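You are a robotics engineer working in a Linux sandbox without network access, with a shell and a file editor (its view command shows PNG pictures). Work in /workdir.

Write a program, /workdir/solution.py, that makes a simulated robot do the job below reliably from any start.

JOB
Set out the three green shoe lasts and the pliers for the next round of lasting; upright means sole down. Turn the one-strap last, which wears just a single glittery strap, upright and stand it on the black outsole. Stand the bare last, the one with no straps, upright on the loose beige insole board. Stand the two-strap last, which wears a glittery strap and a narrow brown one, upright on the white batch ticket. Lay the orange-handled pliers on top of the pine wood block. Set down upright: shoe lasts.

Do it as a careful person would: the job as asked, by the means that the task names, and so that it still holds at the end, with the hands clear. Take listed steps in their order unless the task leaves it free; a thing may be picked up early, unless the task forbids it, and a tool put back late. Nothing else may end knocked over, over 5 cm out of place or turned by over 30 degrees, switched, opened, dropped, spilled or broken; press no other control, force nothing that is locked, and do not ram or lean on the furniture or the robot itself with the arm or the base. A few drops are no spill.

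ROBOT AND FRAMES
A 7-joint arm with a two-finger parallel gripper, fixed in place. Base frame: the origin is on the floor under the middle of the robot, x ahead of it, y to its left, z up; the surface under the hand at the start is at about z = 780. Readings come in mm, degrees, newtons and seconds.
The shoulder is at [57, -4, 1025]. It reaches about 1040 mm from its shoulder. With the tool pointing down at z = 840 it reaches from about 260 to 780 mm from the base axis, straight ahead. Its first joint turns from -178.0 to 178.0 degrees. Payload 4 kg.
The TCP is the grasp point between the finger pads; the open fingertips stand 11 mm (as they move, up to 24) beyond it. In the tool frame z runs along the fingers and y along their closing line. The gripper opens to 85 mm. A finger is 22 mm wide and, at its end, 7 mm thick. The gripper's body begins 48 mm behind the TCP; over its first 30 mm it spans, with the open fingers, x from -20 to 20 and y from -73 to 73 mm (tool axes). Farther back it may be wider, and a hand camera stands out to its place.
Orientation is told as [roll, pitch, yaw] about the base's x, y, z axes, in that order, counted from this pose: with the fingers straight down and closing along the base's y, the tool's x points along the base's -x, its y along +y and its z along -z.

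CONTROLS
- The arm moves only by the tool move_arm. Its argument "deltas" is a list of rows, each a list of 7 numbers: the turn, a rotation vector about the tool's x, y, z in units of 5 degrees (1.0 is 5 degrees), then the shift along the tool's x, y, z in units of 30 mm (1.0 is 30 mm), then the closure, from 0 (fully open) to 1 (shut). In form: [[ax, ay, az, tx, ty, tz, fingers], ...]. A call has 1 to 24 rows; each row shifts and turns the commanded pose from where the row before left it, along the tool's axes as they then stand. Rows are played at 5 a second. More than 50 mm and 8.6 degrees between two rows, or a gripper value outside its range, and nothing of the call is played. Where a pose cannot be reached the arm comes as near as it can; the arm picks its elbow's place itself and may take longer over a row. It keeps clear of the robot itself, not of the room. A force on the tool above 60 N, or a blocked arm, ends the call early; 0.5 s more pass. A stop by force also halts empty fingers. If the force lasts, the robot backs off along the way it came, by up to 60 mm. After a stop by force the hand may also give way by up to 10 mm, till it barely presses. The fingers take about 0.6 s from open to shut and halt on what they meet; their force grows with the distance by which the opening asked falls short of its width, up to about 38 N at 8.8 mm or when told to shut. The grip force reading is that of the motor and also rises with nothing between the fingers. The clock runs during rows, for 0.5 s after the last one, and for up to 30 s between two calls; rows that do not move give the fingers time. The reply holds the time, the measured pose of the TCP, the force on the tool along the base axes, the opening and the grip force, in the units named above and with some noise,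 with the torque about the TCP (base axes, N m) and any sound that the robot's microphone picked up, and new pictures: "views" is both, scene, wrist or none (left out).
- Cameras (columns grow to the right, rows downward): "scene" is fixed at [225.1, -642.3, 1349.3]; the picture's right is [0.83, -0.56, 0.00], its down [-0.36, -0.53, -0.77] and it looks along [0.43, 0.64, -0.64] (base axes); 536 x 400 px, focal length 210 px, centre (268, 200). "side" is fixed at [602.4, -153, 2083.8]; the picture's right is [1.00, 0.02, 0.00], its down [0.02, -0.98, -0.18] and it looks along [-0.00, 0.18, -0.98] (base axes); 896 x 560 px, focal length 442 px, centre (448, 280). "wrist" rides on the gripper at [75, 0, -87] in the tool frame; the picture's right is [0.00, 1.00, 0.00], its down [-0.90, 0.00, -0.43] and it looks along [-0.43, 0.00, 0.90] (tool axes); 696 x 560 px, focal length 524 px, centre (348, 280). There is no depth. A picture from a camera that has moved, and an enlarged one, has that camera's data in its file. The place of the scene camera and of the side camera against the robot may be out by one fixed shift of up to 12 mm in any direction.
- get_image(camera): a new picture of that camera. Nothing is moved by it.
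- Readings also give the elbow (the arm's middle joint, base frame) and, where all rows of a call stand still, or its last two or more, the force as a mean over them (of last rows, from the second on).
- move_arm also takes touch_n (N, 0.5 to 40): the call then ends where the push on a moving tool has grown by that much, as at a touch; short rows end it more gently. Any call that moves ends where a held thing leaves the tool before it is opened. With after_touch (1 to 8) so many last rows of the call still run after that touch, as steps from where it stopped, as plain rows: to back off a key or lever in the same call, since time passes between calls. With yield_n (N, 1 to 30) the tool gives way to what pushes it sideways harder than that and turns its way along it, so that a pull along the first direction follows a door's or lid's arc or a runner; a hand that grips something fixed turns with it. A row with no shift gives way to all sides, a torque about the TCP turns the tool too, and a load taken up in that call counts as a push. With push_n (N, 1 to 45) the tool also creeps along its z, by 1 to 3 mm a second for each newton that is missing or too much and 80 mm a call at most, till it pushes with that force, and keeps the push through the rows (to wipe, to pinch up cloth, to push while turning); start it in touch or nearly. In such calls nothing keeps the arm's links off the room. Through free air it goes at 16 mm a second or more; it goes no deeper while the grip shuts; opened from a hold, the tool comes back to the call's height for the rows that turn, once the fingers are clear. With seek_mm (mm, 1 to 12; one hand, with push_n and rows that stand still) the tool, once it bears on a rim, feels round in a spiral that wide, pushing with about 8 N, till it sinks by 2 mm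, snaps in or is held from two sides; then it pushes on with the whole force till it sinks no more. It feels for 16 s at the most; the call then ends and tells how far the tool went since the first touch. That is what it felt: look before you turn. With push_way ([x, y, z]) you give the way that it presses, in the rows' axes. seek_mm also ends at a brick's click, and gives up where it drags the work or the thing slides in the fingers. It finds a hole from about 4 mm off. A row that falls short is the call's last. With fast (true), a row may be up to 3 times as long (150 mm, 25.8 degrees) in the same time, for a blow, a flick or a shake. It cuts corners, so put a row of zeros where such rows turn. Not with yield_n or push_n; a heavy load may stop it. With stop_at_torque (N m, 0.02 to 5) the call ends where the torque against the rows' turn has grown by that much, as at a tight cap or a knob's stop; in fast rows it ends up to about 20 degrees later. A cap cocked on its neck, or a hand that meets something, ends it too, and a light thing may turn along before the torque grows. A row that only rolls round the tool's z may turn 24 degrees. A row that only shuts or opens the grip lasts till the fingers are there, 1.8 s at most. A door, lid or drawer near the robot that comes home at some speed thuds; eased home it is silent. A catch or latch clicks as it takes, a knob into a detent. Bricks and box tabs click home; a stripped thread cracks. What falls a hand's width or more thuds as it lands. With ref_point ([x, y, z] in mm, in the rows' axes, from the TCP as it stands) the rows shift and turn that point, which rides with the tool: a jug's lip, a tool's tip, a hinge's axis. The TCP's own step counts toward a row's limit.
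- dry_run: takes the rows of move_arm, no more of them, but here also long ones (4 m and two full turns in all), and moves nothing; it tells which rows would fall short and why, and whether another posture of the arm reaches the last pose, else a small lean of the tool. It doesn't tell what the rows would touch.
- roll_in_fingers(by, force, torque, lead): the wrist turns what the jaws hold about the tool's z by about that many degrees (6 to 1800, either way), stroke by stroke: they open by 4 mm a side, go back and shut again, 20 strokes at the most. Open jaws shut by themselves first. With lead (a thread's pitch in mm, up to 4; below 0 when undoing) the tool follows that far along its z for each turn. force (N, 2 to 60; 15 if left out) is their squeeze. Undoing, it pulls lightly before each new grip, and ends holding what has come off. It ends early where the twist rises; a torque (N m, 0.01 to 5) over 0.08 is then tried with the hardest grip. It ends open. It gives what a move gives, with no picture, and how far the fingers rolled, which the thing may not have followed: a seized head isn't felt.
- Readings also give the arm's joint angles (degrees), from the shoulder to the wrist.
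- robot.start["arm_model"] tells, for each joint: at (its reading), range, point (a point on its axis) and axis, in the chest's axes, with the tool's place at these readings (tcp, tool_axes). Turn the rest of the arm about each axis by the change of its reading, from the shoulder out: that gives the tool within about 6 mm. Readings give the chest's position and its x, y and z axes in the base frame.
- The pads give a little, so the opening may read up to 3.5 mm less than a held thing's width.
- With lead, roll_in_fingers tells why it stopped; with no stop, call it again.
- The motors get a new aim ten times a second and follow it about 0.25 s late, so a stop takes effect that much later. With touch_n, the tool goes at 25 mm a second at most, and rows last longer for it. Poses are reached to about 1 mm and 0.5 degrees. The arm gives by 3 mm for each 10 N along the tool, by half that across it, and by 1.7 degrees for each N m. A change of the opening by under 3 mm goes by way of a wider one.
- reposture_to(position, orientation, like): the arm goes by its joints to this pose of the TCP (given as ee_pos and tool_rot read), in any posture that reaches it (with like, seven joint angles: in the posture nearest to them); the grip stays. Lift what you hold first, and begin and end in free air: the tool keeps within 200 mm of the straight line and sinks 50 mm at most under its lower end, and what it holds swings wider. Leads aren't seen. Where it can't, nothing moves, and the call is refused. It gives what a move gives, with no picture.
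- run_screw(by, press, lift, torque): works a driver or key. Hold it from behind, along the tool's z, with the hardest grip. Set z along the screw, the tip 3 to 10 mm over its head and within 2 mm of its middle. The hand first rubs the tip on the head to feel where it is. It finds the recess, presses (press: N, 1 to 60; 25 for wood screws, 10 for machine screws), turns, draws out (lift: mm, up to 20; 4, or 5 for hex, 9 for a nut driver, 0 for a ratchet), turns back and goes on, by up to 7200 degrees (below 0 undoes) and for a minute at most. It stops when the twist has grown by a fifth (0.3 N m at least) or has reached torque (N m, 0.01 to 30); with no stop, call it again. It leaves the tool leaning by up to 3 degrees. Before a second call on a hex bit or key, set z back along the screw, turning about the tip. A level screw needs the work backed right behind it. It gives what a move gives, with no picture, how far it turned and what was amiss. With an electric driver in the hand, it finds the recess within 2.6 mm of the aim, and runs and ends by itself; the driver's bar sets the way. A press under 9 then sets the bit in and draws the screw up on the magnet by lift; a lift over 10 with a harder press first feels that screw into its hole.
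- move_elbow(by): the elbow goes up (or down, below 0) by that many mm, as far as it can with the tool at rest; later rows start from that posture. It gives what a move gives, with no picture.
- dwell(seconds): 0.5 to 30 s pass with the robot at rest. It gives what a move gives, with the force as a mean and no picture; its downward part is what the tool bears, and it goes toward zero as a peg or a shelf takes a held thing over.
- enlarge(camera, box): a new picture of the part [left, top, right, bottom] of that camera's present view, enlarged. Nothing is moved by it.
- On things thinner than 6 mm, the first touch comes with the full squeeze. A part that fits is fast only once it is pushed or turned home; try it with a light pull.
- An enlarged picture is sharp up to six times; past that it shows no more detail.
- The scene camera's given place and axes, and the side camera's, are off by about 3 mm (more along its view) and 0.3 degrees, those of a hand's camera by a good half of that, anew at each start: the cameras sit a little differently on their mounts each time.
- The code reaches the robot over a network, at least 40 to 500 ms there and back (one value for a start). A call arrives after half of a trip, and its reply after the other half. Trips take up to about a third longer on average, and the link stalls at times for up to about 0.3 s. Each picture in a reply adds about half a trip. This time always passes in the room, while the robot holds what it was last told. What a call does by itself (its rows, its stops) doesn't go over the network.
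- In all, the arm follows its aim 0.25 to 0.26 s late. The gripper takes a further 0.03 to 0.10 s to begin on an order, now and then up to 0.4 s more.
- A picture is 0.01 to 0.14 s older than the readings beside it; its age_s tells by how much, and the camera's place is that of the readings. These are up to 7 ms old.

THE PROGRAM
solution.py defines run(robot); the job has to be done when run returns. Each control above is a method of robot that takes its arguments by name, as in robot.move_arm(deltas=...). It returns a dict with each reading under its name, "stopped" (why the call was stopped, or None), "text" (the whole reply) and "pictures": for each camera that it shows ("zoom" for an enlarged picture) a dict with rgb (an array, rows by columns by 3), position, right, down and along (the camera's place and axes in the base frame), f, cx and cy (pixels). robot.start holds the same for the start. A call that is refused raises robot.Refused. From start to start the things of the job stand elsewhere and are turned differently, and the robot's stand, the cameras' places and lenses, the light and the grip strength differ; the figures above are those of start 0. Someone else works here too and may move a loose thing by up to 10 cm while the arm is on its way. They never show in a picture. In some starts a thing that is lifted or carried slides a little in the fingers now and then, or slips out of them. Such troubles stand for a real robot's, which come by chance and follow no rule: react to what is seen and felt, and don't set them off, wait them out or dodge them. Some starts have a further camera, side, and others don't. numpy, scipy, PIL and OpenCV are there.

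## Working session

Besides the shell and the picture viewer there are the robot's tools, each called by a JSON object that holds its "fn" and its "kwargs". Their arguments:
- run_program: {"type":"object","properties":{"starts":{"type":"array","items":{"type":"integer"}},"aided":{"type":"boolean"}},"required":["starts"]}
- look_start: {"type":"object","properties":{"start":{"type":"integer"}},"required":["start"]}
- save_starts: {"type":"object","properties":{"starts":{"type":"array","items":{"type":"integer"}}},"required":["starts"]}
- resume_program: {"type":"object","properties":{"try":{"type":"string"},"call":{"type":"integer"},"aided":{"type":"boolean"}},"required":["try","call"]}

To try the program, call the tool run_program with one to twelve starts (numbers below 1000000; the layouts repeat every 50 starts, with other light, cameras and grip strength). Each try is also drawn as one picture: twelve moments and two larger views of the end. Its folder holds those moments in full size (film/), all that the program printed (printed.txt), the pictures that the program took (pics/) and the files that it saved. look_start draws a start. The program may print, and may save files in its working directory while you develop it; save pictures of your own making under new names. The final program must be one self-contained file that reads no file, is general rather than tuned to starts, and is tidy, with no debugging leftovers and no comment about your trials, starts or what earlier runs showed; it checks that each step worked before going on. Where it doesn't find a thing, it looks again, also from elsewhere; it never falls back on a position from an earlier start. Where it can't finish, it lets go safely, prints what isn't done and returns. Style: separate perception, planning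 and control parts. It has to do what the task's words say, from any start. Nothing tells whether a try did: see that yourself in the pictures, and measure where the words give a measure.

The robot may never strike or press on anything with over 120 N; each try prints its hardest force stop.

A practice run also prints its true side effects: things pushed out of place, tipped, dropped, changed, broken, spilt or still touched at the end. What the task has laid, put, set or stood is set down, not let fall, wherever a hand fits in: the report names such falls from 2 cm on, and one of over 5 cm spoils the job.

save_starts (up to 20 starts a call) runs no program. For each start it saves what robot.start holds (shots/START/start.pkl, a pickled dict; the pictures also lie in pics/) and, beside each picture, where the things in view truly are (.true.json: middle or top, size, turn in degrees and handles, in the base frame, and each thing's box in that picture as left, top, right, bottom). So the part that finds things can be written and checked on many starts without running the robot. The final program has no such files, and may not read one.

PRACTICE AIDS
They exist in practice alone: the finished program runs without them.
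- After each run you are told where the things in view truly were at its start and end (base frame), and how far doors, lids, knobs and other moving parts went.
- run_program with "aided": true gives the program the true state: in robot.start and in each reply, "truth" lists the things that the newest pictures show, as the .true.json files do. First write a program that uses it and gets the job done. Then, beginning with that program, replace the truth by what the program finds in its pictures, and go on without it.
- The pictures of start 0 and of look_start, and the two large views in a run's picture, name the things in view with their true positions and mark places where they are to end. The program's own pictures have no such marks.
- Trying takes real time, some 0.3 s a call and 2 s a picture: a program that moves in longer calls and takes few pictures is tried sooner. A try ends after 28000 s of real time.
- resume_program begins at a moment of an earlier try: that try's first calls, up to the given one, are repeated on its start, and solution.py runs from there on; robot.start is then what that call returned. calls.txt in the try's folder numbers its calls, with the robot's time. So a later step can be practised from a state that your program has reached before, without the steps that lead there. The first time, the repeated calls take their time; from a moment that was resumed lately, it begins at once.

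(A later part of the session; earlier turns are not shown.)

```bash
cd /workdir && ls && wc -l parts/*.py && cat mk.sh py wrap.py ed.py an.sh lg.sh
```

```text
__pycache__
an.sh
bare.npy
core.py
data.py
dev.py
devarm.py
devlib.py
ed.py
exp_last.py
exp_pliers.py
fitlast.py
kin.py
lg.sh
lib_dev.py
mk.sh
parts
pics
pics.py
py
rollx.py
runs
scanlib.py
shots
solution.py
start0
tmp
wrap.py
   89 parts/a_geometry.py
  165 parts/b_shapes.py
  229 parts/c_perception.py
  359 parts/d_plan.py
  104 parts/e_arm.py
  138 parts/f_lookout.py
  166 parts/g_job.py
 1250 total
cat /workdir/parts/*.py > /workdir/core.py
#!/bin/sh
sh /workdir/mk.sh; cd /workdir; PYTHONPATH=/workdir:$PYTHONPATH exec python "$@"
# practice wrapper: logs what the job does, and compares with the truth when aided
import core, time, traceback
from dev import *
def ps(P): return '[%d %d %d] y%d t%d'%(*P[:3,3],round(heading(P)),round(tilt(P)))
class Proxy:
    def __init__(s,r): s.r=r; s.start=r.start; s.Refused=r.Refused; s.T={}; s.t=0; s.n=0; s.out=open('log.txt','w'); s.views=[]; s.quiet=None; s.note(r.start)
    def log(s,*a): print('%3d %3d'%(s.n,s.t),*a,file=s.out,flush=True)
    def note(s,o):
        s.t=o.get('time_s',s.t)
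        for t in o.get('truth') or []:
            if t['name'] in NAMES:
                p=s.T.get(t['name'])
                if p and s.quiet!=NAMES[t['name']] and (np.linalg.norm(np.subtract(p['centre'],t['centre']))>3 or abs(wrap(p['yaw']-t['yaw']))>2): s.log('  TRUE',t['name'],p['centre'],p['yaw'],'->',t['centre'],t['yaw'],t['tilt'])
                s.T[t['name']]=t
    def __getattr__(s,k):
        def f(**kw):
            try: o=getattr(s.r,k)(**kw)
            except s.Refused as e: s.log('  REFUSED',k,str(e)[:150]); raise
            s.n+=1; s.note(o)
            if 'changed by as much' in (o.get('stopped') or ''): s.log('  touch',o['ee_pos'],o['ft_force'],o['finger_gap'],s.quiet and [(t['centre'],t['tilt']) for t in s.T.values() if NAMES[t['name']] is s.quiet])
            elif o.get('stopped'): s.log('  stop:',o['stopped'][:110],o['ee_pos'],o['ft_force'],o['finger_gap'])
            elif k!='move_elbow' and 'out of reach' in o.get('text',''): s.log('  OUT OF REACH',o['ee_pos'],o['joint angles'])
            if k=='reposture_to': s.log('  reposture')
            if k=='get_image': s.views.append((s.n,o['pictures'],o.get('truth'),s.gap))
            s.gap=o.get('finger_gap',getattr(s,'gap',85))
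            return o
        return f
def run(robot):
    R=Proxy(robot); R.gap=85; job=core.Job(R); core.print=lambda *a:(R.log('PRINT',*a),print(*a) if str(a[0])[:3] in('Not','Don') else 0)
    def err(sh):
        T=tposes(R.T)
        if sh not in T or sh not in job.things: return ''
        d=inverse(T[sh])@job.things[sh]; return 'err %s %.0f'%(apply(d,sh.middle)-sh.middle,np.linalg.norm(rotvec_between(np.eye(4),d)))
    def big(sh):
        T=tposes(R.T); return sh not in T or np.linalg.norm((middle_of(sh,T[sh])-middle_of(sh,job.things[sh]))[:2])>5 or (difference(T[sh],job.things[sh])[1]>4 and sh is not BLOCK)
    def trace(obj,name,fmt):
        f=getattr(obj,name)
        def g(*a,**k):
            t0=time.process_time(); r=f(*a,**k); m=fmt(a,r); dt=time.process_time()-t0
            if m is not None: R.log(name,m,'(%ds)'%dt if dt>5 else '')
            return r
        setattr(obj,name,g)
    from tmp.p import gdesc
    trace(job.lookout,'survey',lambda a,r:'; '.join(s.name[:3]+' '+err(s) for s in job.things if big(s)))
    trace(job.lookout,'locate',lambda a,r:'%s %s %s'%(a[0].name,ps(job.things[a[0]]),err(a[0])) if big(a[0]) else None)
    trace(job.lookout,'best_fit',lambda a,r:None if (r.agreement>FAIR[a[1].colour] or r.seen<.1) and difference(r.pose,job.things[a[1]])[0]<8 else '%s %.2f seen %.2f %s d%d'%(a[1].name,r.agreement,r.seen,ps(r.pose),difference(r.pose,job.things[a[1]])[0]))
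    trace(job,'reach_in',lambda a,r:None if r else r)
    trace(job,'set_out',lambda a,r:'%s moves %d ======'%(a[0].name,r))
    trace(job,'move',lambda a,r:None); trace(job,'stand_up',lambda a,r:'')
    trace(job.arm,'travel',lambda a,r:None if r else 'FAILED %s %s'%(ps(a[0]),job.arm.joints))
    trace(job.arm,'set_gap',lambda a,r:'%.0f F%.0f'%(job.arm.gap,job.arm.reply['finger_force']) if a[0]==0 else None)
    f=job.approach
    def ap(sh,h,q):
        r=f(sh,h,q); R.log('approach',sh.name,gdesc(inverse(job.things[sh])@h),r); return r
    f2=job.reach_in
    def ri(*a):
        r=f2(*a); R.quiet=min(job.things,key=lambda s:np.linalg.norm(middle_of(s,job.things[s])-a[0][:3,3]) if s in TARGETS else 1e9); return r
    job.reach_in=ri
    f3=job.lookout.locate
    def lo(sh): R.quiet=None; return f3(sh)
    job.lookout.locate=lo
    job.approach=ap
    try: job.run()
    except Exception: R.log(traceback.format_exc()); raise
    finally:
        T=tposes(R.T)
        if len(T)==8: R.log('END',*['%s %s y%d t%d;'%(s.name[:3],np.round((inverse(T[t])@T[s])[:3,3]).astype(int),round(heading(inverse(T[t])@T[s])),round(tilt(T[s]))) for s,t in TARGETS.items()])
        pickle.dump(R.views,open('pictures.pkl','wb'))
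def sub(p,*pairs):
    p='/workdir/'+p; s=open(p).read()
    for a,b in zip(pairs[::2],pairs[1::2]):
        if isinstance(a,tuple): i=s.index(a[0]); j=s.index(a[1],i) if a[1] else len(s); s=s[:i]+b+s[j:]
        else: assert a in s,a; s=s.replace(a,b)
    open(p,'w').write(s)
# anomalies only: sh an.sh 021 [lines]
for d in runs/$1*; do echo "== $d"; grep -v -e 'moves 0' -e 'stand_up' -e 'PRINT Done' -e ' True *$' -e ' True (.*s)$' -e ' set_gap' -e ' touch ' -e 'survey sta  ' -e 'best_fit outsole 0.[0-3]' -e 'one-strap last moves 2' -e '[^e]-strap last moves 1' -e 'bare last moves 1' -e 'pliers moves 1' $d/log.txt | sed -e 's/ *======//' -e 's/-strap last//g' -e 's/stopped in row [0-9]*: //' -e 's/; the commanded pose is now the measured one//' -e 's/\.[0-9]\([],]\)/\1/g' | cut -c1-150 | head -${2:-20}; done
# compact logs of a run: sh lg.sh 021 [lines]
for d in runs/$1*; do echo "== $d"; grep -v -e 'moves 0' -e 'stand_up' -e 'PRINT Done' $d/log.txt | sed -e 's/ *======//' -e 's/-strap last//g' -e 's/stopped in row [0-9]*: //' -e 's/; the commanded pose is now the measured one//' -e 's/\.[0-9]\([],]\)/\1/g' | cut -c1-150 | head -${2:-40}; done
```

```bash
cd /workdir && cat parts/a_geometry.py parts/b_shapes.py
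```

```text
from collections import namedtuple
from itertools import product

import cv2
import numpy as np
from scipy.optimize import minimize
from scipy.spatial import ConvexHull, cKDTree
from scipy.spatial.transform import Rotation

BENCH_Z = 780.0

# ----------------------------------------------------------------------------
# Geometry: poses are 4 x 4 matrices, lengths are mm, angles are degrees
# ----------------------------------------------------------------------------


def shift(x=0.0, y=0.0, z=0.0):
    pose = np.eye(4)
    pose[:3, 3] = x, y, z
    return pose


def spin(rotvec):
    pose = np.eye(4)
    pose[:3, :3] = cv2.Rodrigues(np.radians(np.asarray(rotvec, float)))[0]
    return pose


def turn_x(angle):
    return spin([angle, 0, 0])


def turn_y(angle):
    return spin([0, angle, 0])


def turn_z(angle):
    return spin([0, 0, angle])


def inverse(pose):
    return np.linalg.inv(pose)


def apply(pose, points):
    return np.asarray(points, float) @ pose[:3, :3].T + pose[:3, 3]


def rotvec_between(a, b):
    """The turn that takes pose a to pose b, in a's axes."""
    return Rotation.from_matrix(a[:3, :3].T @ b[:3, :3]).as_rotvec(degrees=True)


def difference(a, b):
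    """Distance and angle between two poses."""
    return np.linalg.norm(a[:3, 3] - b[:3, 3]), np.linalg.norm(rotvec_between(a, b))


def heading(pose):
    return np.degrees(np.arctan2(pose[1, 0], pose[0, 0]))


def tilt(pose):
    return np.degrees(np.arccos(np.clip(pose[2, 2], -1, 1)))


def wrap(angle):
    return (angle + 180.0) % 360.0 - 180.0


def on_bench(x, y, yaw):
    return shift(x, y, BENCH_Z) @ turn_z(yaw)


def levelled(pose, z):
    """The level pose at a given height that has the same place and heading."""
    return shift(*pose[:2, 3], z) @ turn_z(heading(pose))


def between(a, b, step=25.0, turn=6.0):
    """Evenly spaced poses on the straight way from a (left out) to b."""
    distance, angle = difference(a, b)
    count = max(1, int(np.ceil(max(distance / step, angle / turn))))
    rotvec, way = rotvec_between(a, b), b[:3, 3] - a[:3, 3]
    return [shift(*(way * k / count)) @ a @ spin(rotvec * k / count) for k in range(1, count + 1)]


TOOL_DOWN = turn_y(180)


# ----------------------------------------------------------------------------
# Shapes: x runs toward the toe, z up from the face that the thing rests on
# ----------------------------------------------------------------------------

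# Cross-sections of the bare (left-foot) last from heel to toe: x at sole and top,
# z at sole and top, middle y at sole and top, four half-widths from sole to top.
LAST_SECTIONS = np.array([
    [-122, -110, 6, 86, 3, 3, 5, 16, 12, 3],
    [-114, -105, 2, 91, 2, 4, 20, 24, 16, 7],
    [-101, -93, 0, 94, 2, 3, 27, 29, 22, 14],
    [-79, -75, 2, 98, 2, 3, 30, 31, 23, 15],
    [-54, -53, 4, 100, 1, 3, 28, 32, 24, 15],
    [-30, -31, 4, 97, 1, 2, 27, 33, 24, 13],
    [-9, -11, 3, 82, 1, -1, 33, 36, 26, 13],
    [25, 21, 0, 51, 1, -3, 41, 43, 35, 19],
    [46, 39, 2, 42, 1, -4, 43, 45, 42, 28],
    [62, 58, 9, 43, -1, -5, 41, 43, 40, 31],
    [95, 90, 28, 50, -4, -7, 35, 35, 34, 29],
    [121, 116, 42, 56, -7, -8, 29, 29, 29, 27],
    [125, 124, 46, 57, -7, -8, 26, 26, 25, 23]], float)
# Points up one flank of a section: share of the height, which half-width, share of that.
LAST_FLANK = [(0, 0, .9), (.06, 0, 1), (.25, 1, 1), (.58, 2, 1), (.93, 3, 1), (1, 3, .6)]
BROWN_STRAP, GLITTER_STRAP = [5], [7, 8]
LYING_TILT = 103.0

# Slabs from end to end: x, right and left edge, z of the upper face.
OUTSOLE_SECTIONS = [(-121, -4, 4, 4), (-115, -15, 16, 4), (-100, -26, 25, 4), (-60, -29, 28, 4), (-20, -30, 29, 4),
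                    (20, -38, 38, 4), (45, -41, 41, 4), (80, -33, 39, 4), (110, -24, 37, 4), (121, -19, 33, 4)]
INSOLE_SECTIONS = [(-121, -4, 6, 8), (-114, -15, 17, 5), (-100, -22, 25, 3), (-60, -25, 27, 6), (-20, -27, 29, 7),
                   (20, -35, 36, 3), (45, -38, 38, 5), (70, -36, 33, 17), (95, -34, 27, 32), (122, -30, 21, 48)]
# The two halves of the pliers, each with its sleeve, its shank and the tip of its handle; then their head.
PLIERS_HALVES = [([(-8, 13, 24, 12), (13, 17, 29, 12), (34, 18, 31, 12), (62, 16, 28, 12)],
                  [(-55, 0, 8, 11), (-35, 6, 19, 11), (-8, 13, 23, 11)], [(62, 18, 26, 10), (92, 16, 20, 9)]),
                 ([(-9, -19, -8, 12), (11, -27, -14, 12), (31, -29, -16, 12), (53, -28, -16, 12)],
                  [(-55, -7, 7, 12), (-35, -7, 4, 11), (-9, -18, -9, 11)], [(53, -26, -18, 10), (95, -19, -15, 9)])]
PLIERS_HEAD = [(-98, -21, -15, 12), (-82, -15, 26, 12), (-68, -11, 27, 12), (-55, -7, 8, 14)]
PLIERS_PIVOT = -60


def loft(rings):
    """The closed surface through rings of points, as quads that face outward, and each quad's band and column."""
    count, size = rings.shape[:2]
    cells = [(band, column) for band in range(count - 1) for column in range(size)]
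    quads = [[rings[b, c], rings[b, (c + 1) % size], rings[b + 1, (c + 1) % size], rings[b + 1, c]] for b, c in cells]
    for c in range(size // 2 - 1):
        corners = [c, c + 1, size - 2 - c, size - 1 - c]
        quads += [rings[0, corners[::-1]], rings[-1, corners]]
        cells += [(0, c), (count - 2, c)]
    quads = np.array(quads, float)
    volume = np.sum(quads.mean(1) * normals(quads))
    return quads if volume > 0 else quads[:, ::-1], *np.array(cells).T


def normals(quads):
    return np.cross(quads[:, 2] - quads[:, 0], quads[:, 3] - quads[:, 1])


def slab(sections, thickness):
    rings = [[(x, left, z - thickness), (x, left, z), (x, right, z), (x, right, z - thickness)]
             for x, right, left, z in sections]
    return loft(np.array(rings, float))[0]


def box(x0, x1, y0, y1, top, thickness=None):
    return slab([(x0, y0, y1, top), (x1, y0, y1, top)], thickness or top)


def surface_points(quads, spacing=9.0):
    points = []
    for a, b, c, d in quads:
        u, v = (np.linspace(0, 1, 2 + int(np.linalg.norm(side) / spacing))[:, None] for side in (b - a, d - a))
        points.append(((a + u * (b - a)) * (1 - v[:, None]) + (d + u * (c - d)) * v[:, None]).reshape(-1, 3))
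    points = np.vstack(points)
    return points[np.unique(np.round(points / 4), axis=0, return_index=True)[1]]


def resting(points, roll, lift=0.0):
    """How a last rests on the bench when rolled about its length, with its forepart lifted by so much."""
    rolled, fore = apply(turn_x(roll), points), points[:, 0] > 10
    pitches = np.radians(np.arange(-25, 25, 0.1))[:, None]
    heights = np.cos(pitches) * rolled[:, 2] - np.sin(pitches) * rolled[:, 0]
    best = np.argmin(np.abs(heights[:, fore].min(1) - lift - heights[:, ~fore].min(1)))
    return shift(z=-heights[best].min()) @ turn_y(np.degrees(pitches[best, 0])) @ turn_x(roll)


class Shape:
    """A thing's surface, which parts of it show its telltale colour, and the ways in which it can rest."""

    def __init__(self, name, colour, painted, plain=(), stances=(np.eye(4),)):
        self.name, self.colour, self.stances = name, colour, list(stances)
        self.slender = colour in ("ink", "orange")
        self.other_forms = []
        self.quads = np.concatenate([*painted, *plain])
        self.painted = np.arange(len(self.quads)) < sum(map(len, painted))
        self.normals = normals(self.quads)
        self.corners = np.unique(self.quads.reshape(-1, 3), axis=0)
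        self.points = surface_points(self.quads)
        self.middle = np.array([0, 0, self.points[:, 2].max() / 2])
        self.radius = np.linalg.norm(self.points - self.middle, axis=1).max()


def last_shape(name, scale, straps):
    s = LAST_SECTIONS
    flank = [(1, *f) for f in LAST_FLANK] + [(-1, *f) for f in LAST_FLANK[::-1]]
    rings = np.stack([np.stack([s[:, 0] + h * (s[:, 1] - s[:, 0]),
                                s[:, 4] + h * (s[:, 5] - s[:, 4]) + side * part * s[:, 6 + column],
                                s[:, 2] + h * (s[:, 3] - s[:, 2])], -1)
                      for side, h, column, part in flank], 1) * scale
    covered_columns = []
    if straps:
        rings[:, 1:-1, 2] += 3
        covered_columns = [0, 10, 11]
    quads, band, column = loft(rings)
    covered = np.isin(band, straps) | np.isin(column, covered_columns)
    lying = [resting(rings.reshape(-1, 3), roll) for roll in (-LYING_TILT, LYING_TILT)]
    shape = Shape(name, "olive", [quads[~covered]], [quads[covered]], [np.eye(4), *lying])
    shape.toe = rings[10].mean(0)
    return shape


def pliers_shape(opening):
    sleeves, steel = [], [slab(PLIERS_HEAD, 8)]
    for side, (sleeve, *rest) in zip((1, -1), PLIERS_HALVES):
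        swung = shift(PLIERS_PIVOT) @ turn_z(side * opening / 2) @ shift(-PLIERS_PIVOT)
        sleeves.append(apply(swung, slab(sleeve, 11)))
        steel += [apply(swung, slab(part, 8)) for part in rest]
    return Shape("pliers", "orange", sleeves, steel)


ONE_STRAP = last_shape("one-strap last", [.976, -.978, .995], GLITTER_STRAP)
BARE = last_shape("bare last", [1, 1, 1], [])
TWO_STRAP = last_shape("two-strap last", [.948, .967, .995], GLITTER_STRAP + BROWN_STRAP)
OUTSOLE = Shape("outsole", "black", [slab(OUTSOLE_SECTIONS, 4)])
INSOLE = Shape("insole board", "tan", [slab(INSOLE_SECTIONS, 3)])
TICKET = Shape("batch ticket", "ink",
               [box(-48, -2, 16, 25, 2.1, .1), box(6, 49, 16, 25, 2.1, .1)]
               + [box(-55, 56, y - .2, y + .2, 2.1, .1) for y in (8.3, 0, -8.3, -16.7, -25)],
               [box(-63.5, 63.5, -38, 38, 2)])
BLOCK = Shape("pine block", "tan", [box(-70, 70, -35, 35, 35)])
PLIERS = pliers_shape(0)
PLIERS.other_forms = [pliers_shape(opening) for opening in (8, 16, 24, 32)]
STAPLER = Shape("stapler", "yellow", [box(-38, 42, -25, 25, 58), box(117, 141, -42, 14, 55)],
                [box(-48, 22, -82, -25, 65), box(42, 200, -36, 10, 50), box(-30, 168, 45, 90, 45)])
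LASTS = [ONE_STRAP, BARE, TWO_STRAP]
TARGETS = {ONE_STRAP: OUTSOLE, BARE: INSOLE, TWO_STRAP: TICKET, PLIERS: BLOCK}


def hand_boxes(gap):
    """The hand as rounded boxes in the tool frame (x0, x1, y0, y1, z0, z1, radius): pads, knuckles, body, camera."""
    half, tip = gap / 2, fingertip(gap)
    finger = [(-11, 11, half, half + 8, tip - 40, tip, 0), (-9, 9, half + 7, half + 11, tip - 42, tip - 17, 3),
              (-9, 9, half + 10, half + 17, tip - 63, tip - 43, 7)]
    other = [(x0, x1, -y1, -y0, *rest) for x0, x1, y0, y1, *rest in finger]
    return np.array([finger[0], other[0], *finger[1:], *other[1:], (-12, 12, -half - 23, half + 23, -80, -56, 8),
                     (-2, 2, -8, 8, -142, -108, 36), (0, 0, 0, 0, -330, -165, 47), (45, 85, -35, 35, -140, -82, 10)])


def fingertip(gap):
    """How far the fingertips stand beyond the TCP."""
    return 24 - 13 * (gap / 85) ** 2


def box_corners(limits):
    return np.array(list(product(limits[:2], limits[2:4], limits[4:6])))
```

```bash
cd /workdir && cat parts/d_plan.py
```

```text
# ----------------------------------------------------------------------------
# Planning: reach, room for the hand, grips and paths
# ----------------------------------------------------------------------------


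class Kinematics:
    """The arm as it stands with its elbow straight above the line from shoulder to wrist."""

    def __init__(self, start):
        model = start["arm_model"]
        chest, axes = np.array(start["chest position"]), np.array(start["chest axes"])
        joints = chest + np.array(model["point"]) @ axes
        self.shoulder = np.append(joints[0, :2], joints[1, 2])
        self.upper_arm = np.linalg.norm(joints[3] - joints[1])
        self.forearm = np.linalg.norm(joints[5] - joints[3])
        self.hand = np.linalg.norm(chest + np.array(model["tcp"]) @ axes - joints[5])
        self.limits = np.array(model["range"], float)

    def pose(self, q):
        return (shift(*self.shoulder) @ turn_z(q[0]) @ turn_y(q[1]) @ shift(z=self.upper_arm)
                @ turn_y(q[3]) @ shift(z=self.forearm) @ turn_z(-q[4]) @ turn_y(q[5])
                @ turn_z(180 - q[6]) @ shift(z=self.hand))

    def elbow(self, q):
        return apply(shift(*self.shoulder) @ turn_z(q[0]) @ turn_y(q[1]), [0, 0, self.upper_arm])

    def postures(self, pose):
        """Both sets of joint angles for a tool pose, or none where it is out of reach."""
        x, y, z = pose[:3, 3] - self.hand * pose[:3, 2] - self.shoulder
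        a, b = self.upper_arm, self.forearm
        cosine = (x * x + y * y + z * z - a * a - b * b) / (2 * a * b)
        if abs(cosine) >= 1:
            return []
        elbow = np.arccos(cosine)
        rise = np.arctan2(np.hypot(x, y), z) - np.arctan2(b * np.sin(elbow), a + b * cosine)
        q1, q2, q4 = np.degrees([np.arctan2(y, x), rise, elbow])
        m = (turn_z(q1) @ turn_y(q2 + q4)).T[:3, :3] @ pose[:3, :3]
        q5, q6, q7 = np.degrees([-np.arctan2(m[1, 2], m[0, 2]), np.arccos(np.clip(m[2, 2], -1, 1)),
                                 np.pi - np.arctan2(m[2, 1], -m[2, 0])])
        return [np.array([q1, q2, 0, q4, wrap(q5 + flip), sign * q6, wrap(q7 + flip)])
                for flip, sign in ((0, 1), (180, -1))]

    def slack(self, q):
        """Degrees left to the nearest joint limit; a nearly straight elbow counts as one."""
        return min((q - self.limits[:, 0]).min(), (self.limits[:, 1] - q).min(), q[3] - 8)

    def posture(self, pose):
        """The usable posture with the least twisted forearm, or None."""
        usable = [q for q in self.postures(pose) if self.slack(q) > 4]
        return min(usable, key=lambda q: abs(q[4]), default=None)

    def track(self, poses, q):
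        """The least slack along a path begun in posture q; below zero where the arm cannot follow."""
        slack, leap = np.inf, 50
        for pose in poses:
            nearest = min(self.postures(pose), key=lambda other: np.abs(other - q).max(), default=None)
            if nearest is None:
                return -1
            if abs(nearest[5]) < 20:  # with a straight wrist, the two rolls can stand in for each other
                slack, leap = min(slack, nearest[3] - 8), 100
                continue
            if np.abs(nearest - q).max() > leap:
                return -1
            q, slack, leap = nearest, min(slack, self.slack(nearest)), 50
        return slack

    def best_start(self, poses):
        """The posture in which to begin a path, and the slack that it leaves."""
        options = [(self.track(poses, q), q) for q in self.postures(poses[0])]
        return max(options, key=lambda option: min(option[0], 20) - abs(option[1][4]) / 30, default=(-1, None))

    def reach(self, pose):
        return max(map(self.slack, self.postures(pose)), default=-1)

    def raised(self, pose, height):
        """A tool pose this much higher, drawn in toward the robot as far as the reach asks for."""
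        inward = -np.append(pose[:2, 3], 0) / np.hypot(*pose[:2, 3])
        options = [shift(*(inward * way + [0, 0, height])) @ pose for way in range(0, 90, 10)]
        return next((option for option in options if self.reach(option) > 14), options[0])

    def swing(self, q_from, q_to):
        """Tool poses along the straight way in joint space, close enough together for rows."""
        count = int(np.ceil(np.abs(q_to - q_from).max() / 4)) + 1
        return [self.pose(q_from + (q_to - q_from) * k / count) for k in range(1, count + 1)]



class Room:
    """The things that stand about, for measuring how near the hand or a carried thing comes to them."""

    def __init__(self, things):
        self.points = np.vstack([apply(pose, shape.points) for shape, pose in things.items()] + [[[0, 0, 0]]])
        self.tree = cKDTree(self.points)

    def for_hand(self, poses, gap, first_box=0):
        boxes, least = hand_boxes(gap)[first_box:], 100.0
        for pose in poses:
            local = apply(inverse(pose), self.points)
            local = local[(np.abs(local[:, :2]) < 150).all(1) & (local[:, 2] < 80)][:, None]
            outside = np.maximum(np.maximum(boxes[:, 0:6:2] - local, local - boxes[:, 1:6:2]), 0)
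            least = np.min(np.linalg.norm(outside, axis=2) - boxes[:, 6], initial=least)
        return least

    def for_thing(self, shape, poses):
        points = np.vstack([apply(pose, shape.points[::2]) for pose in poses])
        return min(100.0, self.tree.query(points, distance_upper_bound=100)[0].min())


def hand_height(poses, gap, first_box=0):
    """How far the hand stays above the bench."""
    boxes, rows = hand_boxes(gap)[first_box:], np.array(poses)[:, None, 2]
    lowest = np.minimum(rows[..., :3] * boxes[:, 0:6:2], rows[..., :3] * boxes[:, 1:6:2]).sum(2)
    return (lowest + rows[..., 3] - boxes[:, 6]).min() - BENCH_Z


def without(things, *shapes):
    return {shape: pose for shape, pose in things.items() if shape not in shapes}


def shortfall(value, enough, least):
    """A cost that is nothing at `enough`, grows below it, and rules a plan out below `least`."""
    return np.inf if value < least else 10 * max(0, (enough - value) / (enough - least)) ** 2


def cheapest(options, complete):
    """Completes (cost, ...) options in their order, till none of the rest can beat the best plan."""
    best_cost, best = np.inf, None
    for cost, *option in sorted(options, key=lambda entry: entry[0]):
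        if cost >= best_cost - 0.5:
            break
        extra, plan = complete(*option)
        if cost + extra < best_cost:
            best_cost, best = cost + extra, plan
    return best


def cylinder_path(a, b, winding=0):
    """Poses from a to b round the robot's axis; `winding` adds whole turns of the heading."""
    (r0, az0), (r1, az1) = ((np.hypot(*p[:2, 3]), np.degrees(np.arctan2(p[1, 3], p[0, 3]))) for p in (a, b))
    turn = wrap(heading(b @ inverse(a)) - (az1 - az0)) + 360 * winding + az1 - az0
    count = int(max(np.hypot(r1 - r0, np.radians(az1 - az0) * max(r0, r1)) / 30, abs(turn) / 7)) + 1
    path, rest = [], rotvec_between(turn_z(turn) @ a, b)
    for share in np.linspace(0, 1, count + 1)[1:]:
        pose = turn_z(turn * share) @ a @ spin(rest * share)
        pose[:3, 3] = apply(turn_z(az0 + (az1 - az0) * share),
                            [r0 + (r1 - r0) * share, 0, a[2, 3] + (b[2, 3] - a[2, 3]) * share])
        path.append(pose)
    return path


Grip = namedtuple("Grip", "pose open_gap held_gap")
Transfer = namedtuple("Transfer", "grip hover posture goal")
Roll = namedtuple("Roll", "hover posture grip path away end")

LAST_BALANCE, PLIERS_BALANCE = -17.0, -13.0


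def leaning(lean, side, flip):
    return turn_x(side) @ turn_y(lean) @ turn_z(flip) @ TOOL_DOWN


def pad_corner(orientation, gap):
    """The way from the TCP to where the pads reach lowest: the middle of their ends, or a corner if they lean."""
    return apply(orientation, [-11 * np.clip(orientation[2, 0] / 0.25, -1, 1), 0, fingertip(gap)])


def grips(shape):
    """Grips across a standing thing at its balance point, in its own frame, each with its cost."""
    if shape is PLIERS:
        # The pads' rear edges pinch the two shanks, just ahead of the sleeves; they hold only if they lean that way.
        for lean, flip in product((0, 8, 16, 24, 32, 40), (0, 180)):
            turn = turn_z(-3) @ leaning(lean, 0, flip)
            corner = apply(turn, [11 * np.sign(turn[0, 0]), 0, fingertip(38)])
            pose = shift(*([PLIERS_BALANCE - max(0, lean - 24) / 8, 2, 0.5] - corner)) @ turn
            yield (lean / 22) ** 3, Grip(pose, 76, 38.5)
        return
    # The flanks taper upward, so the pads go as low as the palm allows: lowest when it leans over the instep.
    for lean, side, flip in product((-45, -35, -25, -15, 0, 12, 20, 30, 40, 48), (0, -7, 7, -14, 14, -20, 20), (0, 180)):
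        low = np.interp(lean, [-45, -30, -15, 0, 20, 30, 48], [62, 52, 45, 38, 33, 29, 33])
        gap = np.interp(low, [28, 62], [69, 47])
        turn = leaning(lean, side, flip)
        pose = shift(*([LAST_BALANCE - 3 * (lean < 0), 0, low] - pad_corner(turn, gap))) @ turn
        cost = np.interp(lean, [-45, -15, 0, 12, 20, 30, 48], [7, 3, 4, 0.7, 0, 0.2, 4])
        yield cost + (side / 7) ** 2 * (1 + (lean <= 0)) + 0.5 * (flip == 0), Grip(pose, 85, gap)


def goals(shape, things):
    """Poses in which a thing stands where the job wants it, each with its cost."""
    target = things[TARGETS[shape]]
    if shape is ONE_STRAP:
        return [(0, target @ shift(z=4))]
    if shape is BARE:
        return [(0, target @ shift(z=3))]
    options = []
    for yaw in range(0, 360, 15):
        across = abs(np.sin(np.radians(yaw)))
        if shape is PLIERS:
            # Brought down handles first, they pivot in the pinch till they lie flat; that lets the hand reach farther.
            for along, pitch in product((0, -28, 28), (0, 10, 20, 30)):
                goal = (target @ shift(along) @ turn_z(yaw) @ shift(PLIERS_BALANCE / 3, 0, 41) @ turn_y(pitch)
                        @ shift(-PLIERS_BALANCE, 0, -6))
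                options.append((3 * across + abs(along) / 20 + (pitch / 16) ** 2, goal))
        else:
            goal = target @ turn_z(yaw) @ shift(np.interp(across, [0.5, 0.9], [12, -4]), 0, 2)
            if across < 0.3 or on_known_bench(apply(goal, [[-100, 0, 0]]), things):
                options.append((6 * across, goal))
    return options


def on_known_bench(points, things):
    """Whether the points lie between things that stand on the bench, or on the robot's far side of them."""
    marks = np.array([pose[:2, 3] for pose in things.values()])
    marks = np.vstack([marks, marks * (1 + 200 / np.linalg.norm(marks, axis=1, keepdims=True))])
    edges = ConvexHull(marks).equations
    return (np.asarray(points)[:, :2] @ edges[:, :2].T + edges[:, 2]).max() < 10


class Planner:
    """Chooses views, grips and paths that are within reach and leave room."""

    def __init__(self, kinematics):
        self.kinematics = kinematics

    def viewpoint(self, azimuth, radius, height, slant, sideways=0):
        """The tool pose and posture that put the camera at a place, looking down and outward; None if out of reach."""
        pose = (turn_z(azimuth) @ shift(radius, 0, height) @ turn_y(-slant) @ turn_x(sideways) @ TOOL_DOWN
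                @ turn_z(180) @ inverse(CAMERA_IN_TOOL))
        posture = self.kinematics.posture(pose)
        return None if posture is None or posture[3] < 25 else (pose, posture)

    def close_viewpoint(self, point, distance, sideways):
        """The steepest view of a point that is within reach, from straight on or so many degrees to the side."""
        azimuth, radius = np.degrees(np.arctan2(point[1], point[0])), np.hypot(*point[:2])
        for slant in range(0, 50, 5):
            place = apply(shift(radius, 0, point[2]) @ turn_y(-slant) @ turn_x(sideways), [0, 0, distance])
            found = self.viewpoint(azimuth + np.degrees(np.arctan2(place[1], place[0])), np.hypot(*place[:2]), place[2],
                                   slant - 5, sideways)
            if found:
                return found
        return None

    def carry(self, shape, held, tool, goal, things, gap):
        """The lowest roomy path of the tool up, across and to a little above the goal; with its cost and posture."""
        room, end = Room(without(things, shape)), goal @ inverse(held)
        best = np.inf, None, None
        hanging = max(0, goal[2, 3] - apply(goal, shape.corners)[:, 2].min())
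        for height, winding in product((45, 75, 110, 150), (0, -1, 1)):
            cost = height / 100 + abs(winding)
            if cost >= best[0]:
                continue
            low = max(0, BENCH_Z + 15 - apply(tool @ held, shape.corners)[:, 2].min())
            top = end[2, 3] + height + hanging
            first, above = shift(z=low) @ tool, shift(z=20 + 0.7 * hanging) @ end
            up, down = (self.kinematics.raised(pose, top - pose[2, 3]) for pose in (first, end))
            across = cylinder_path(up, down, winding)
            path = between(tool, first) + between(first, up) + across + between(down, above)
            slack, posture = self.kinematics.best_start([tool] + path + [end])
            cost += shortfall(slack, 14, 3)
            if cost < best[0]:
                way = across[:-1] or across
                cost += shortfall(min(room.for_thing(shape, [pose @ held for pose in way]),
                                      room.for_hand(way[::2], gap)), 35, 8)
                best = min(best, (cost, path, posture), key=lambda entry: entry[0])
        return best

    def transfer(self, shape, things, places):
        """The best grip for taking a standing thing to one of the places."""
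        start, room, itself = things[shape], Room(without(things, shape)), Room({shape: np.eye(4)})

        def station(pose, grip):
            tool = pose @ grip.pose
            cost = shortfall(self.kinematics.reach(tool), 16, 4)
            if cost < np.inf:
                cost += shortfall(room.for_hand([tool, tool @ shift(z=-40), tool @ shift(z=-80)], grip.open_gap, 2), 15, 2)
            return cost

        def complete(grip, goal):
            cost = station(goal, grip)
            if cost == np.inf:
                return cost, None
            tool = start @ grip.pose
            extra, _, posture = self.carry(shape, inverse(grip.pose), tool, goal, things, grip.held_gap)
            hover = self.hover(tool)
            if posture is None or self.kinematics.track(between(tool, hover), posture) < 4:
                return np.inf, None
            posture = min(self.kinematics.postures(hover), key=lambda q: np.abs(q - posture).max())
            return cost + extra, Transfer(grip, hover, posture, goal)

        picks = [(cost + station(start, grip), grip) for cost, grip in grips(shape)
                 if itself.for_hand([grip.pose], grip.held_gap, 6) > 2
                 and hand_height([start @ grip.pose], grip.open_gap, 2) > 5]
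        crowd = Room(without(things, shape, TARGETS[shape]))
        places = [(cost + shortfall(crowd.for_thing(shape, [goal]), 20, 0.5), goal) for cost, goal in places]
        return cheapest([(a + b, grip, goal) for (a, grip), (b, goal) in product(picks, places)], complete)

    def stopover(self, shape, things):
        """A transfer to a free place from which the thing can be gripped anew and taken to its goal."""
        start, room, places = things[shape], Room(without(things, shape)), []
        for radius, azimuth, yaw in product((540, 620, 700, 760), range(-90, 111, 6), range(0, 360, 30)):
            pose = turn_z(azimuth) @ on_bench(radius, 0, yaw)
            way = min(difference(pose, other)[0] for other in (start, things[TARGETS[shape]]))
            if way < 420 and on_known_bench(apply(pose, [[-90, 0, 0], [45, 0, 0]]), things):
                gap = room.tree.query(apply(pose, shape.corners))[0].min()
                if gap > 25:
                    places.append((way / 150 + difference(pose, start)[1] / 120 + shortfall(gap, 60, 15), pose))
        for cost, pose in sorted(places, key=lambda place: place[0])[:60]:
            plan = self.transfer(shape, things, [(0, pose)])
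            if plan and self.transfer(shape, {**things, shape: pose}, goals(shape, things)):
                return plan
        return None

    def hover(self, tool):
        """Where the hand waits before it goes in along its fingers."""
        return self.kinematics.raised(tool @ shift(z=-100), max(0, BENCH_Z + 150 - apply(tool, [0, 0, -100])[2]))

    def roll(self, shape, things):
        """Takes a lying last by its toe, makes room for it and rolls it onto its sole, with its heel on the bench."""
        start, room = things[shape], Room(without(things, shape))
        side = -np.sign(start[2, 1])
        rolling = rolling_poses(shape, side)
        frame = start @ inverse(shape.stances[1 if side > 0 else 2])
        heel = apply(rolling[0], [-95, 0, 30]) * [1, 1, 0]

        def complete(slant, swing, pull):
            grip = (shift(*(shape.toe + [2, -22 * side, -1])) @ turn_y(-24) @ turn_z(-side * slant)
                    @ turn_y(-90) @ turn_z(-90 * side))
            swung = [frame @ shift(*heel) @ turn_z(a) @ shift(*-heel) for a in np.linspace(0, swing, abs(swing) // 4 + 1)]
            pulled = [swung[-1] @ shift(x) for x in range(15, pull + 1, 15)]
            moved = [f @ rolling[0] for f in swung + pulled] + [(swung + pulled)[-1] @ pose for pose in rolling[1:]]
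            end = moved.pop()
            tool, path = start @ grip, [pose @ grip for pose in moved]
            before = tool @ shift(z=-70)
            back = -path[-1][:3, 2] * [1, 1, 0]
            out = shift(*(75 * back / np.linalg.norm(back))) @ path[-1]
            away = between(path[-1], out) + between(out, self.kinematics.raised(out, 130))
            hover = self.kinematics.raised(before, 50)
            slack, posture = self.kinematics.best_start([hover, before, tool] + path + away)
            cost = shortfall(slack, 14, 3) + shortfall(hand_height([tool] + path, 60), 6, 0)
            if cost < np.inf and on_known_bench(apply(end, [[-100, 0, 0], [45, 0, 0]]), things):
                cost += shortfall(room.for_thing(shape, moved[::2] + [end]), 22, 2)
                cost += shortfall(room.for_hand([hover, before, tool] + path[::2] + away[:4], 60), 22, 2)
                return cost, Roll(hover, posture, tool, path, away, end)
            return np.inf, None

        return cheapest([(abs(slant - 48) / 6 + abs(swing) / 12 + pull / 40, slant, swing, pull)
                         for slant, swing, pull in product((48, 38, 58), range(-72, 73, 12), range(0, 151, 30))], complete)


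def rolling_poses(shape, side):
    """A last with its forepart just off the bench, from lying to nearly upright, and then standing; its heel rolls."""
    rear = shape.corners[shape.corners[:, 0] < -50]
    poses = [shape.stances[1 if side > 0 else 2]]
    for angle, lift in [(LYING_TILT, 10), *((angle, 10) for angle in range(100, 19, -5)), (0, 0)]:
        pose = resting(shape.corners, -side * angle, lift)
        contact = rear[np.argmin(apply(pose, rear)[:, 2] + apply(poses[-1], rear)[:, 2])]
        poses.append(shift(*(apply(poses[-1], contact) - apply(pose, contact))[:2]) @ pose)
    return poses[1:]
```

```bash
cd /workdir && cat parts/e_arm.py parts/g_job.py
```

```text
# ----------------------------------------------------------------------------
# Control: moving the arm
# ----------------------------------------------------------------------------

FULL_GAP = 85.0
CRUISE = 190.0


class Arm:
    """Moves the arm and keeps its newest readings."""

    def __init__(self, robot):
        self.robot = robot
        self.kinematics = Kinematics(robot.start)
        self.closure = 0.0
        self.read(robot.start)
        self.aim = self.pose

    def read(self, reply):
        self.reply = reply
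        self.pose = shift(*reply["ee_pos"]) @ TOOL_DOWN
        self.pose[:3, :3] = Rotation.from_euler("xyz", reply["tool_rot"], degrees=True).as_matrix() @ TOOL_DOWN[:3, :3]
        self.joints = np.array(reply["joint angles"])
        self.gap = reply["finger_gap"]
        self.force = np.array(reply["ft_force"])
        self.torque = np.array(reply["wrist_torque"])

    def follow(self, poses, gaps=None, rest=0, **options):
        """Plays a path of tool poses; tells whether the tool got to its end."""
        rows, ends, at = [], [], self.aim
        for index, goal in enumerate(poses):
            if gaps is not None:
                self.closure = float(np.clip(1 - gaps[index] / FULL_GAP, 0, 1))
            for pose in between(at, goal, 48, 8.4):
                rows.append([*(rotvec_between(at, pose) / 5), *((inverse(at) @ pose)[:3, 3] / 30), self.closure])
                ends.append(pose)
                at = pose
        rows += [[0] * 6 + [self.closure]] * rest
        ends += [at] * rest
        for first in range(0, len(rows), 24):
            chunk = np.array(rows[first:first + 24], float)
            self.read(self.robot.move_arm(deltas=chunk.tolist(), **options))
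            self.aim = ends[first + len(chunk) - 1]
            if self.reply["stopped"] or "out of reach" in self.reply["text"]:
                self.aim = self.pose
                return False
        return True

    def line(self, goal, step=25.0, turn=6.0, **options):
        return self.follow(between(self.aim, goal, step, turn), **options)

    def set_gap(self, gap, rest=2):
        self.follow([self.aim], [gap], rest)

    def reposture(self, pose, q):
        orientation = Rotation.from_matrix(pose[:3, :3] @ TOOL_DOWN[:3, :3].T).as_euler("xyz", degrees=True)
        try:
            self.read(self.robot.reposture_to(position=pose[:3, 3].tolist(), orientation=orientation.tolist(),
                                              like=q.tolist()))
        except self.robot.Refused:
            return False
        distance, angle = difference(pose, self.pose)
        arrived = distance < 4 and angle < 2
        self.aim = pose if arrived else self.pose
        return arrived

    def nominal(self):
        """The planned kind of posture that is nearest to the real one, with its rolls wound as the real ones are."""
        options = [self.joints + wrap(q - self.joints) for q in self.kinematics.postures(self.aim)]
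        return min(options, key=lambda q: np.abs(q - self.joints)[4:].sum(), default=self.joints)

    def raise_elbow(self):
        """The arm lets its elbow wander sideways; this brings it back up."""
        if np.linalg.norm(self.kinematics.elbow(self.nominal()) - self.reply["elbow"]) > 90:
            self.read(self.robot.move_elbow(by=300))

    def has_posture(self, q):
        return (np.abs(self.joints - q)[4:].max() < 60
                and np.linalg.norm(self.kinematics.elbow(q) - self.reply["elbow"]) < 200)

    def travel(self, goal, posture):
        """Takes the empty hand to a pose and posture, above everything on the bench."""
        kinematics = self.kinematics
        self.raise_elbow()
        direct, ends = kinematics.swing(self.nominal(), posture), hand_height([self.aim, goal], FULL_GAP)
        if hand_height(direct, FULL_GAP) > min(ends, CRUISE) - 5 and (ends > 125 or len(direct) < 5):
            arrived = self.follow(direct[1::2] + [goal], rest=2)
            self.raise_elbow()
            if arrived and self.has_posture(posture):
                return True
        high_start, high_goal = (kinematics.raised(pose, max(0, CRUISE - hand_height([pose], FULL_GAP)))
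                                 for pose in (self.aim, goal))
        posture = min(kinematics.postures(high_goal), key=lambda q: np.abs(q - posture).max(), default=posture)
        self.line(high_start, 40)
        arrived = self.follow([shift(z=max(0, CRUISE - 30 - hand_height([pose], FULL_GAP))) @ pose
                               for pose in kinematics.swing(self.nominal(), posture)[1::2]] + [high_goal], rest=1)
        self.raise_elbow()
        if not (arrived and self.has_posture(posture)):
            arrived = self.reposture(high_goal, posture) or arrived
        return arrived and self.line(goal, 40, rest=2)

    def picture(self):
        return self.robot.get_image(camera="wrist")["pictures"]["wrist"]


# ----------------------------------------------------------------------------
# The job
# ----------------------------------------------------------------------------

ATTEMPTS = 10


class Job:
    """Sets the things out one after the other, and looks after each move whether it has worked."""

    def __init__(self, robot):
        self.arm = Arm(robot)
        self.planner = Planner(self.arm.kinematics)
        self.lookout = Lookout(self.arm, self.planner)
        self.things = self.lookout.things
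        self.doubted = None

    def run(self):
        self.lookout.survey([*TARGETS, *TARGETS.values(), STAPLER])
        undone = {}
        for _ in range(3):
            moves, undone = 0, {}
            for shape in TARGETS:
                try:
                    moves += self.set_out(shape)
                except (Unfinished, self.arm.robot.Refused) as reason:
                    undone[shape] = reason
                    self.let_go()
            if not moves:
                break
        self.arm.line(self.arm.kinematics.raised(self.arm.aim, 30), rest=2)
        for shape, reason in undone.items():
            print(f"Not done: the {shape.name} on the {TARGETS[shape].name}, as {reason}.")
        if not undone:
            print("Done: the three lasts and the pliers are set out.")

    def set_out(self, shape):
        """Works on one thing till it is seen on its target; tells how many moves that took."""
        target = TARGETS[shape]
        for moves in range(ATTEMPTS):
            if target not in self.things:
                self.lookout.locate(target)
            view = self.lookout.locate(shape)
            if is_on_target(shape, self.things):
                self.lookout.follow_up(view, target, least_seen=0.4)
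                if is_on_target(shape, self.things):
                    return moves
            if is_upright(self.things[shape]):
                self.move(shape)
            else:
                self.stand_up(shape)
        raise Unfinished("it would not stay there")

    def approach(self, shape, hover, posture):
        """Goes to where a grip begins and looks again; tells whether the thing is still where the plan has it."""
        if not self.arm.travel(hover, posture):
            return False
        doubted, self.doubted = self.doubted, self.things[shape]
        confirmed = doubted is not None and max(difference(doubted, self.things[shape])) < 4
        if self.lookout.still_there(shape) or confirmed:
            self.doubted = None
        return self.doubted is None

    def reach_in(self, tool, gap, hover):
        """Goes in along the fingers, gently; backs out where they meet something."""
        arm, before = self.arm, tool @ shift(z=-70)
        if gap < FULL_GAP:
            arm.set_gap(gap)
        arm.follow(between(arm.aim, before, 10) + between(before, tool, 8), touch_n=6, rest=1)
        if difference(arm.pose, tool)[0] < 5:
            return True
        self.back_out(hover)
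        return False

    def back_out(self, hover):
        self.arm.line(self.arm.aim @ shift(z=-50), 15)
        self.arm.line(hover)
        self.arm.set_gap(FULL_GAP)

    def stand_up(self, shape):
        """Rolls a lying last onto its sole."""
        arm, lying = self.arm, self.things[shape]
        plan = self.planner.roll(shape, self.things)
        if plan is None:
            raise Unfinished("its toe cannot be reached to turn it")
        if not self.approach(shape, plan.hover, plan.posture) or not self.reach_in(plan.grip, 60, plan.hover):
            return
        arm.set_gap(0, rest=3)
        if not 20 < arm.gap < 46:
            arm.set_gap(60)
            return self.back_out(plan.hover)
        if arm.follow(between(arm.aim, plan.path[0], 4) + plan.path[1:], rest=2):
            self.things[shape] = plan.end
        gap = arm.gap
        arm.follow([shift(z=-3 * k) @ arm.aim for k in (1, 2, 3, 4) for _ in range(3)],
                   [gap + 9 * k for k in (1, 2, 3, 4) for _ in range(3)], rest=2)
        offset = shift(*(arm.aim[:3, 3] - plan.path[-1][:3, 3])) @ shift(z=6)
        arm.follow([offset @ pose for pose in plan.away])
        arm.set_gap(FULL_GAP)

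    def move(self, shape):
        """Takes a standing thing to its target, or to a stopover on the way there."""
        arm, target = self.arm, TARGETS[shape]
        if difference(self.things[shape], self.things[target])[0] > 90:
            self.lookout.locate(target)
        plan = (self.planner.transfer(shape, self.things, goals(shape, self.things))
                or self.planner.stopover(shape, self.things))
        if plan is None:
            raise Unfinished("no grip reaches both places")
        if not self.approach(shape, plan.hover, plan.posture):
            return
        tool, held = self.things[shape] @ plan.grip.pose, inverse(plan.grip.pose)
        _, path, _ = self.planner.carry(shape, held, tool, plan.goal, self.things, plan.grip.held_gap)
        if path is None or not self.reach_in(tool, plan.grip.open_gap, plan.hover):
            return
        arm.set_gap(0, rest=3)
        if abs(arm.gap - plan.grip.held_gap) > (5 if shape is PLIERS else 9):
            arm.set_gap(plan.grip.open_gap)
            return self.back_out(plan.hover)
        arrived = self.carry(path)
        if self.holding():
            self.set_down(plan.grip.open_gap, (plan.goal @ plan.grip.pose)[2, 3] - (12 if arrived else 45))
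        level = self.things[target][2, 3] + 35 if shape is PLIERS and plan.goal[2, 3] > BENCH_Z + 20 else BENCH_Z
        self.things[shape] = levelled(arm.pose @ held, level if arrived else BENCH_Z)
        self.withdraw()

    def carry(self, path):
        """Follows a path in short stretches, higher if the thing slides down; tells whether the thing got there."""
        arm, gap = self.arm, self.arm.gap
        path = between(arm.aim, path[0], 6) + path[1:]
        for first in range(0, len(path), 6):
            sag = shift(z=1.5 * (gap - arm.gap) if gap - arm.gap > 4 else 0)
            stretch = path[first:first + 6]
            if all(arm.kinematics.reach(sag @ pose) > 4 for pose in stretch):
                stretch = [sag @ pose for pose in stretch]
            if not arm.follow(stretch) or not self.holding():
                return False
        return True

    def holding(self):
        return self.arm.closure > 0.9 and self.arm.gap > 7

    def set_down(self, gap, lowest):
        """Lowers what the hand holds till it bears on something, and opens slowly."""
        arm = self.arm
        arm.line(shift(z=min(0, lowest - arm.aim[2, 3])) @ arm.aim, 2.5, touch_n=7)
        arm.follow([arm.aim] * 5, np.linspace(arm.gap + 4, gap, 5), rest=1)

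    def withdraw(self):
        arm = self.arm
        if arm.closure > 0.9:
            arm.set_gap(FULL_GAP)
        arm.follow(between(arm.aim, arm.aim @ shift(z=-70), 15) + [self.planner.hover(arm.aim)])
        arm.set_gap(FULL_GAP)

    def let_go(self):
        """Puts down whatever is in the hand and clears it."""
        if self.holding():
            self.set_down(FULL_GAP, self.arm.pose[2, 3] - hand_height([self.arm.pose], self.arm.gap) + 2)
            self.withdraw()


def run(robot):
    Job(robot).run()
```

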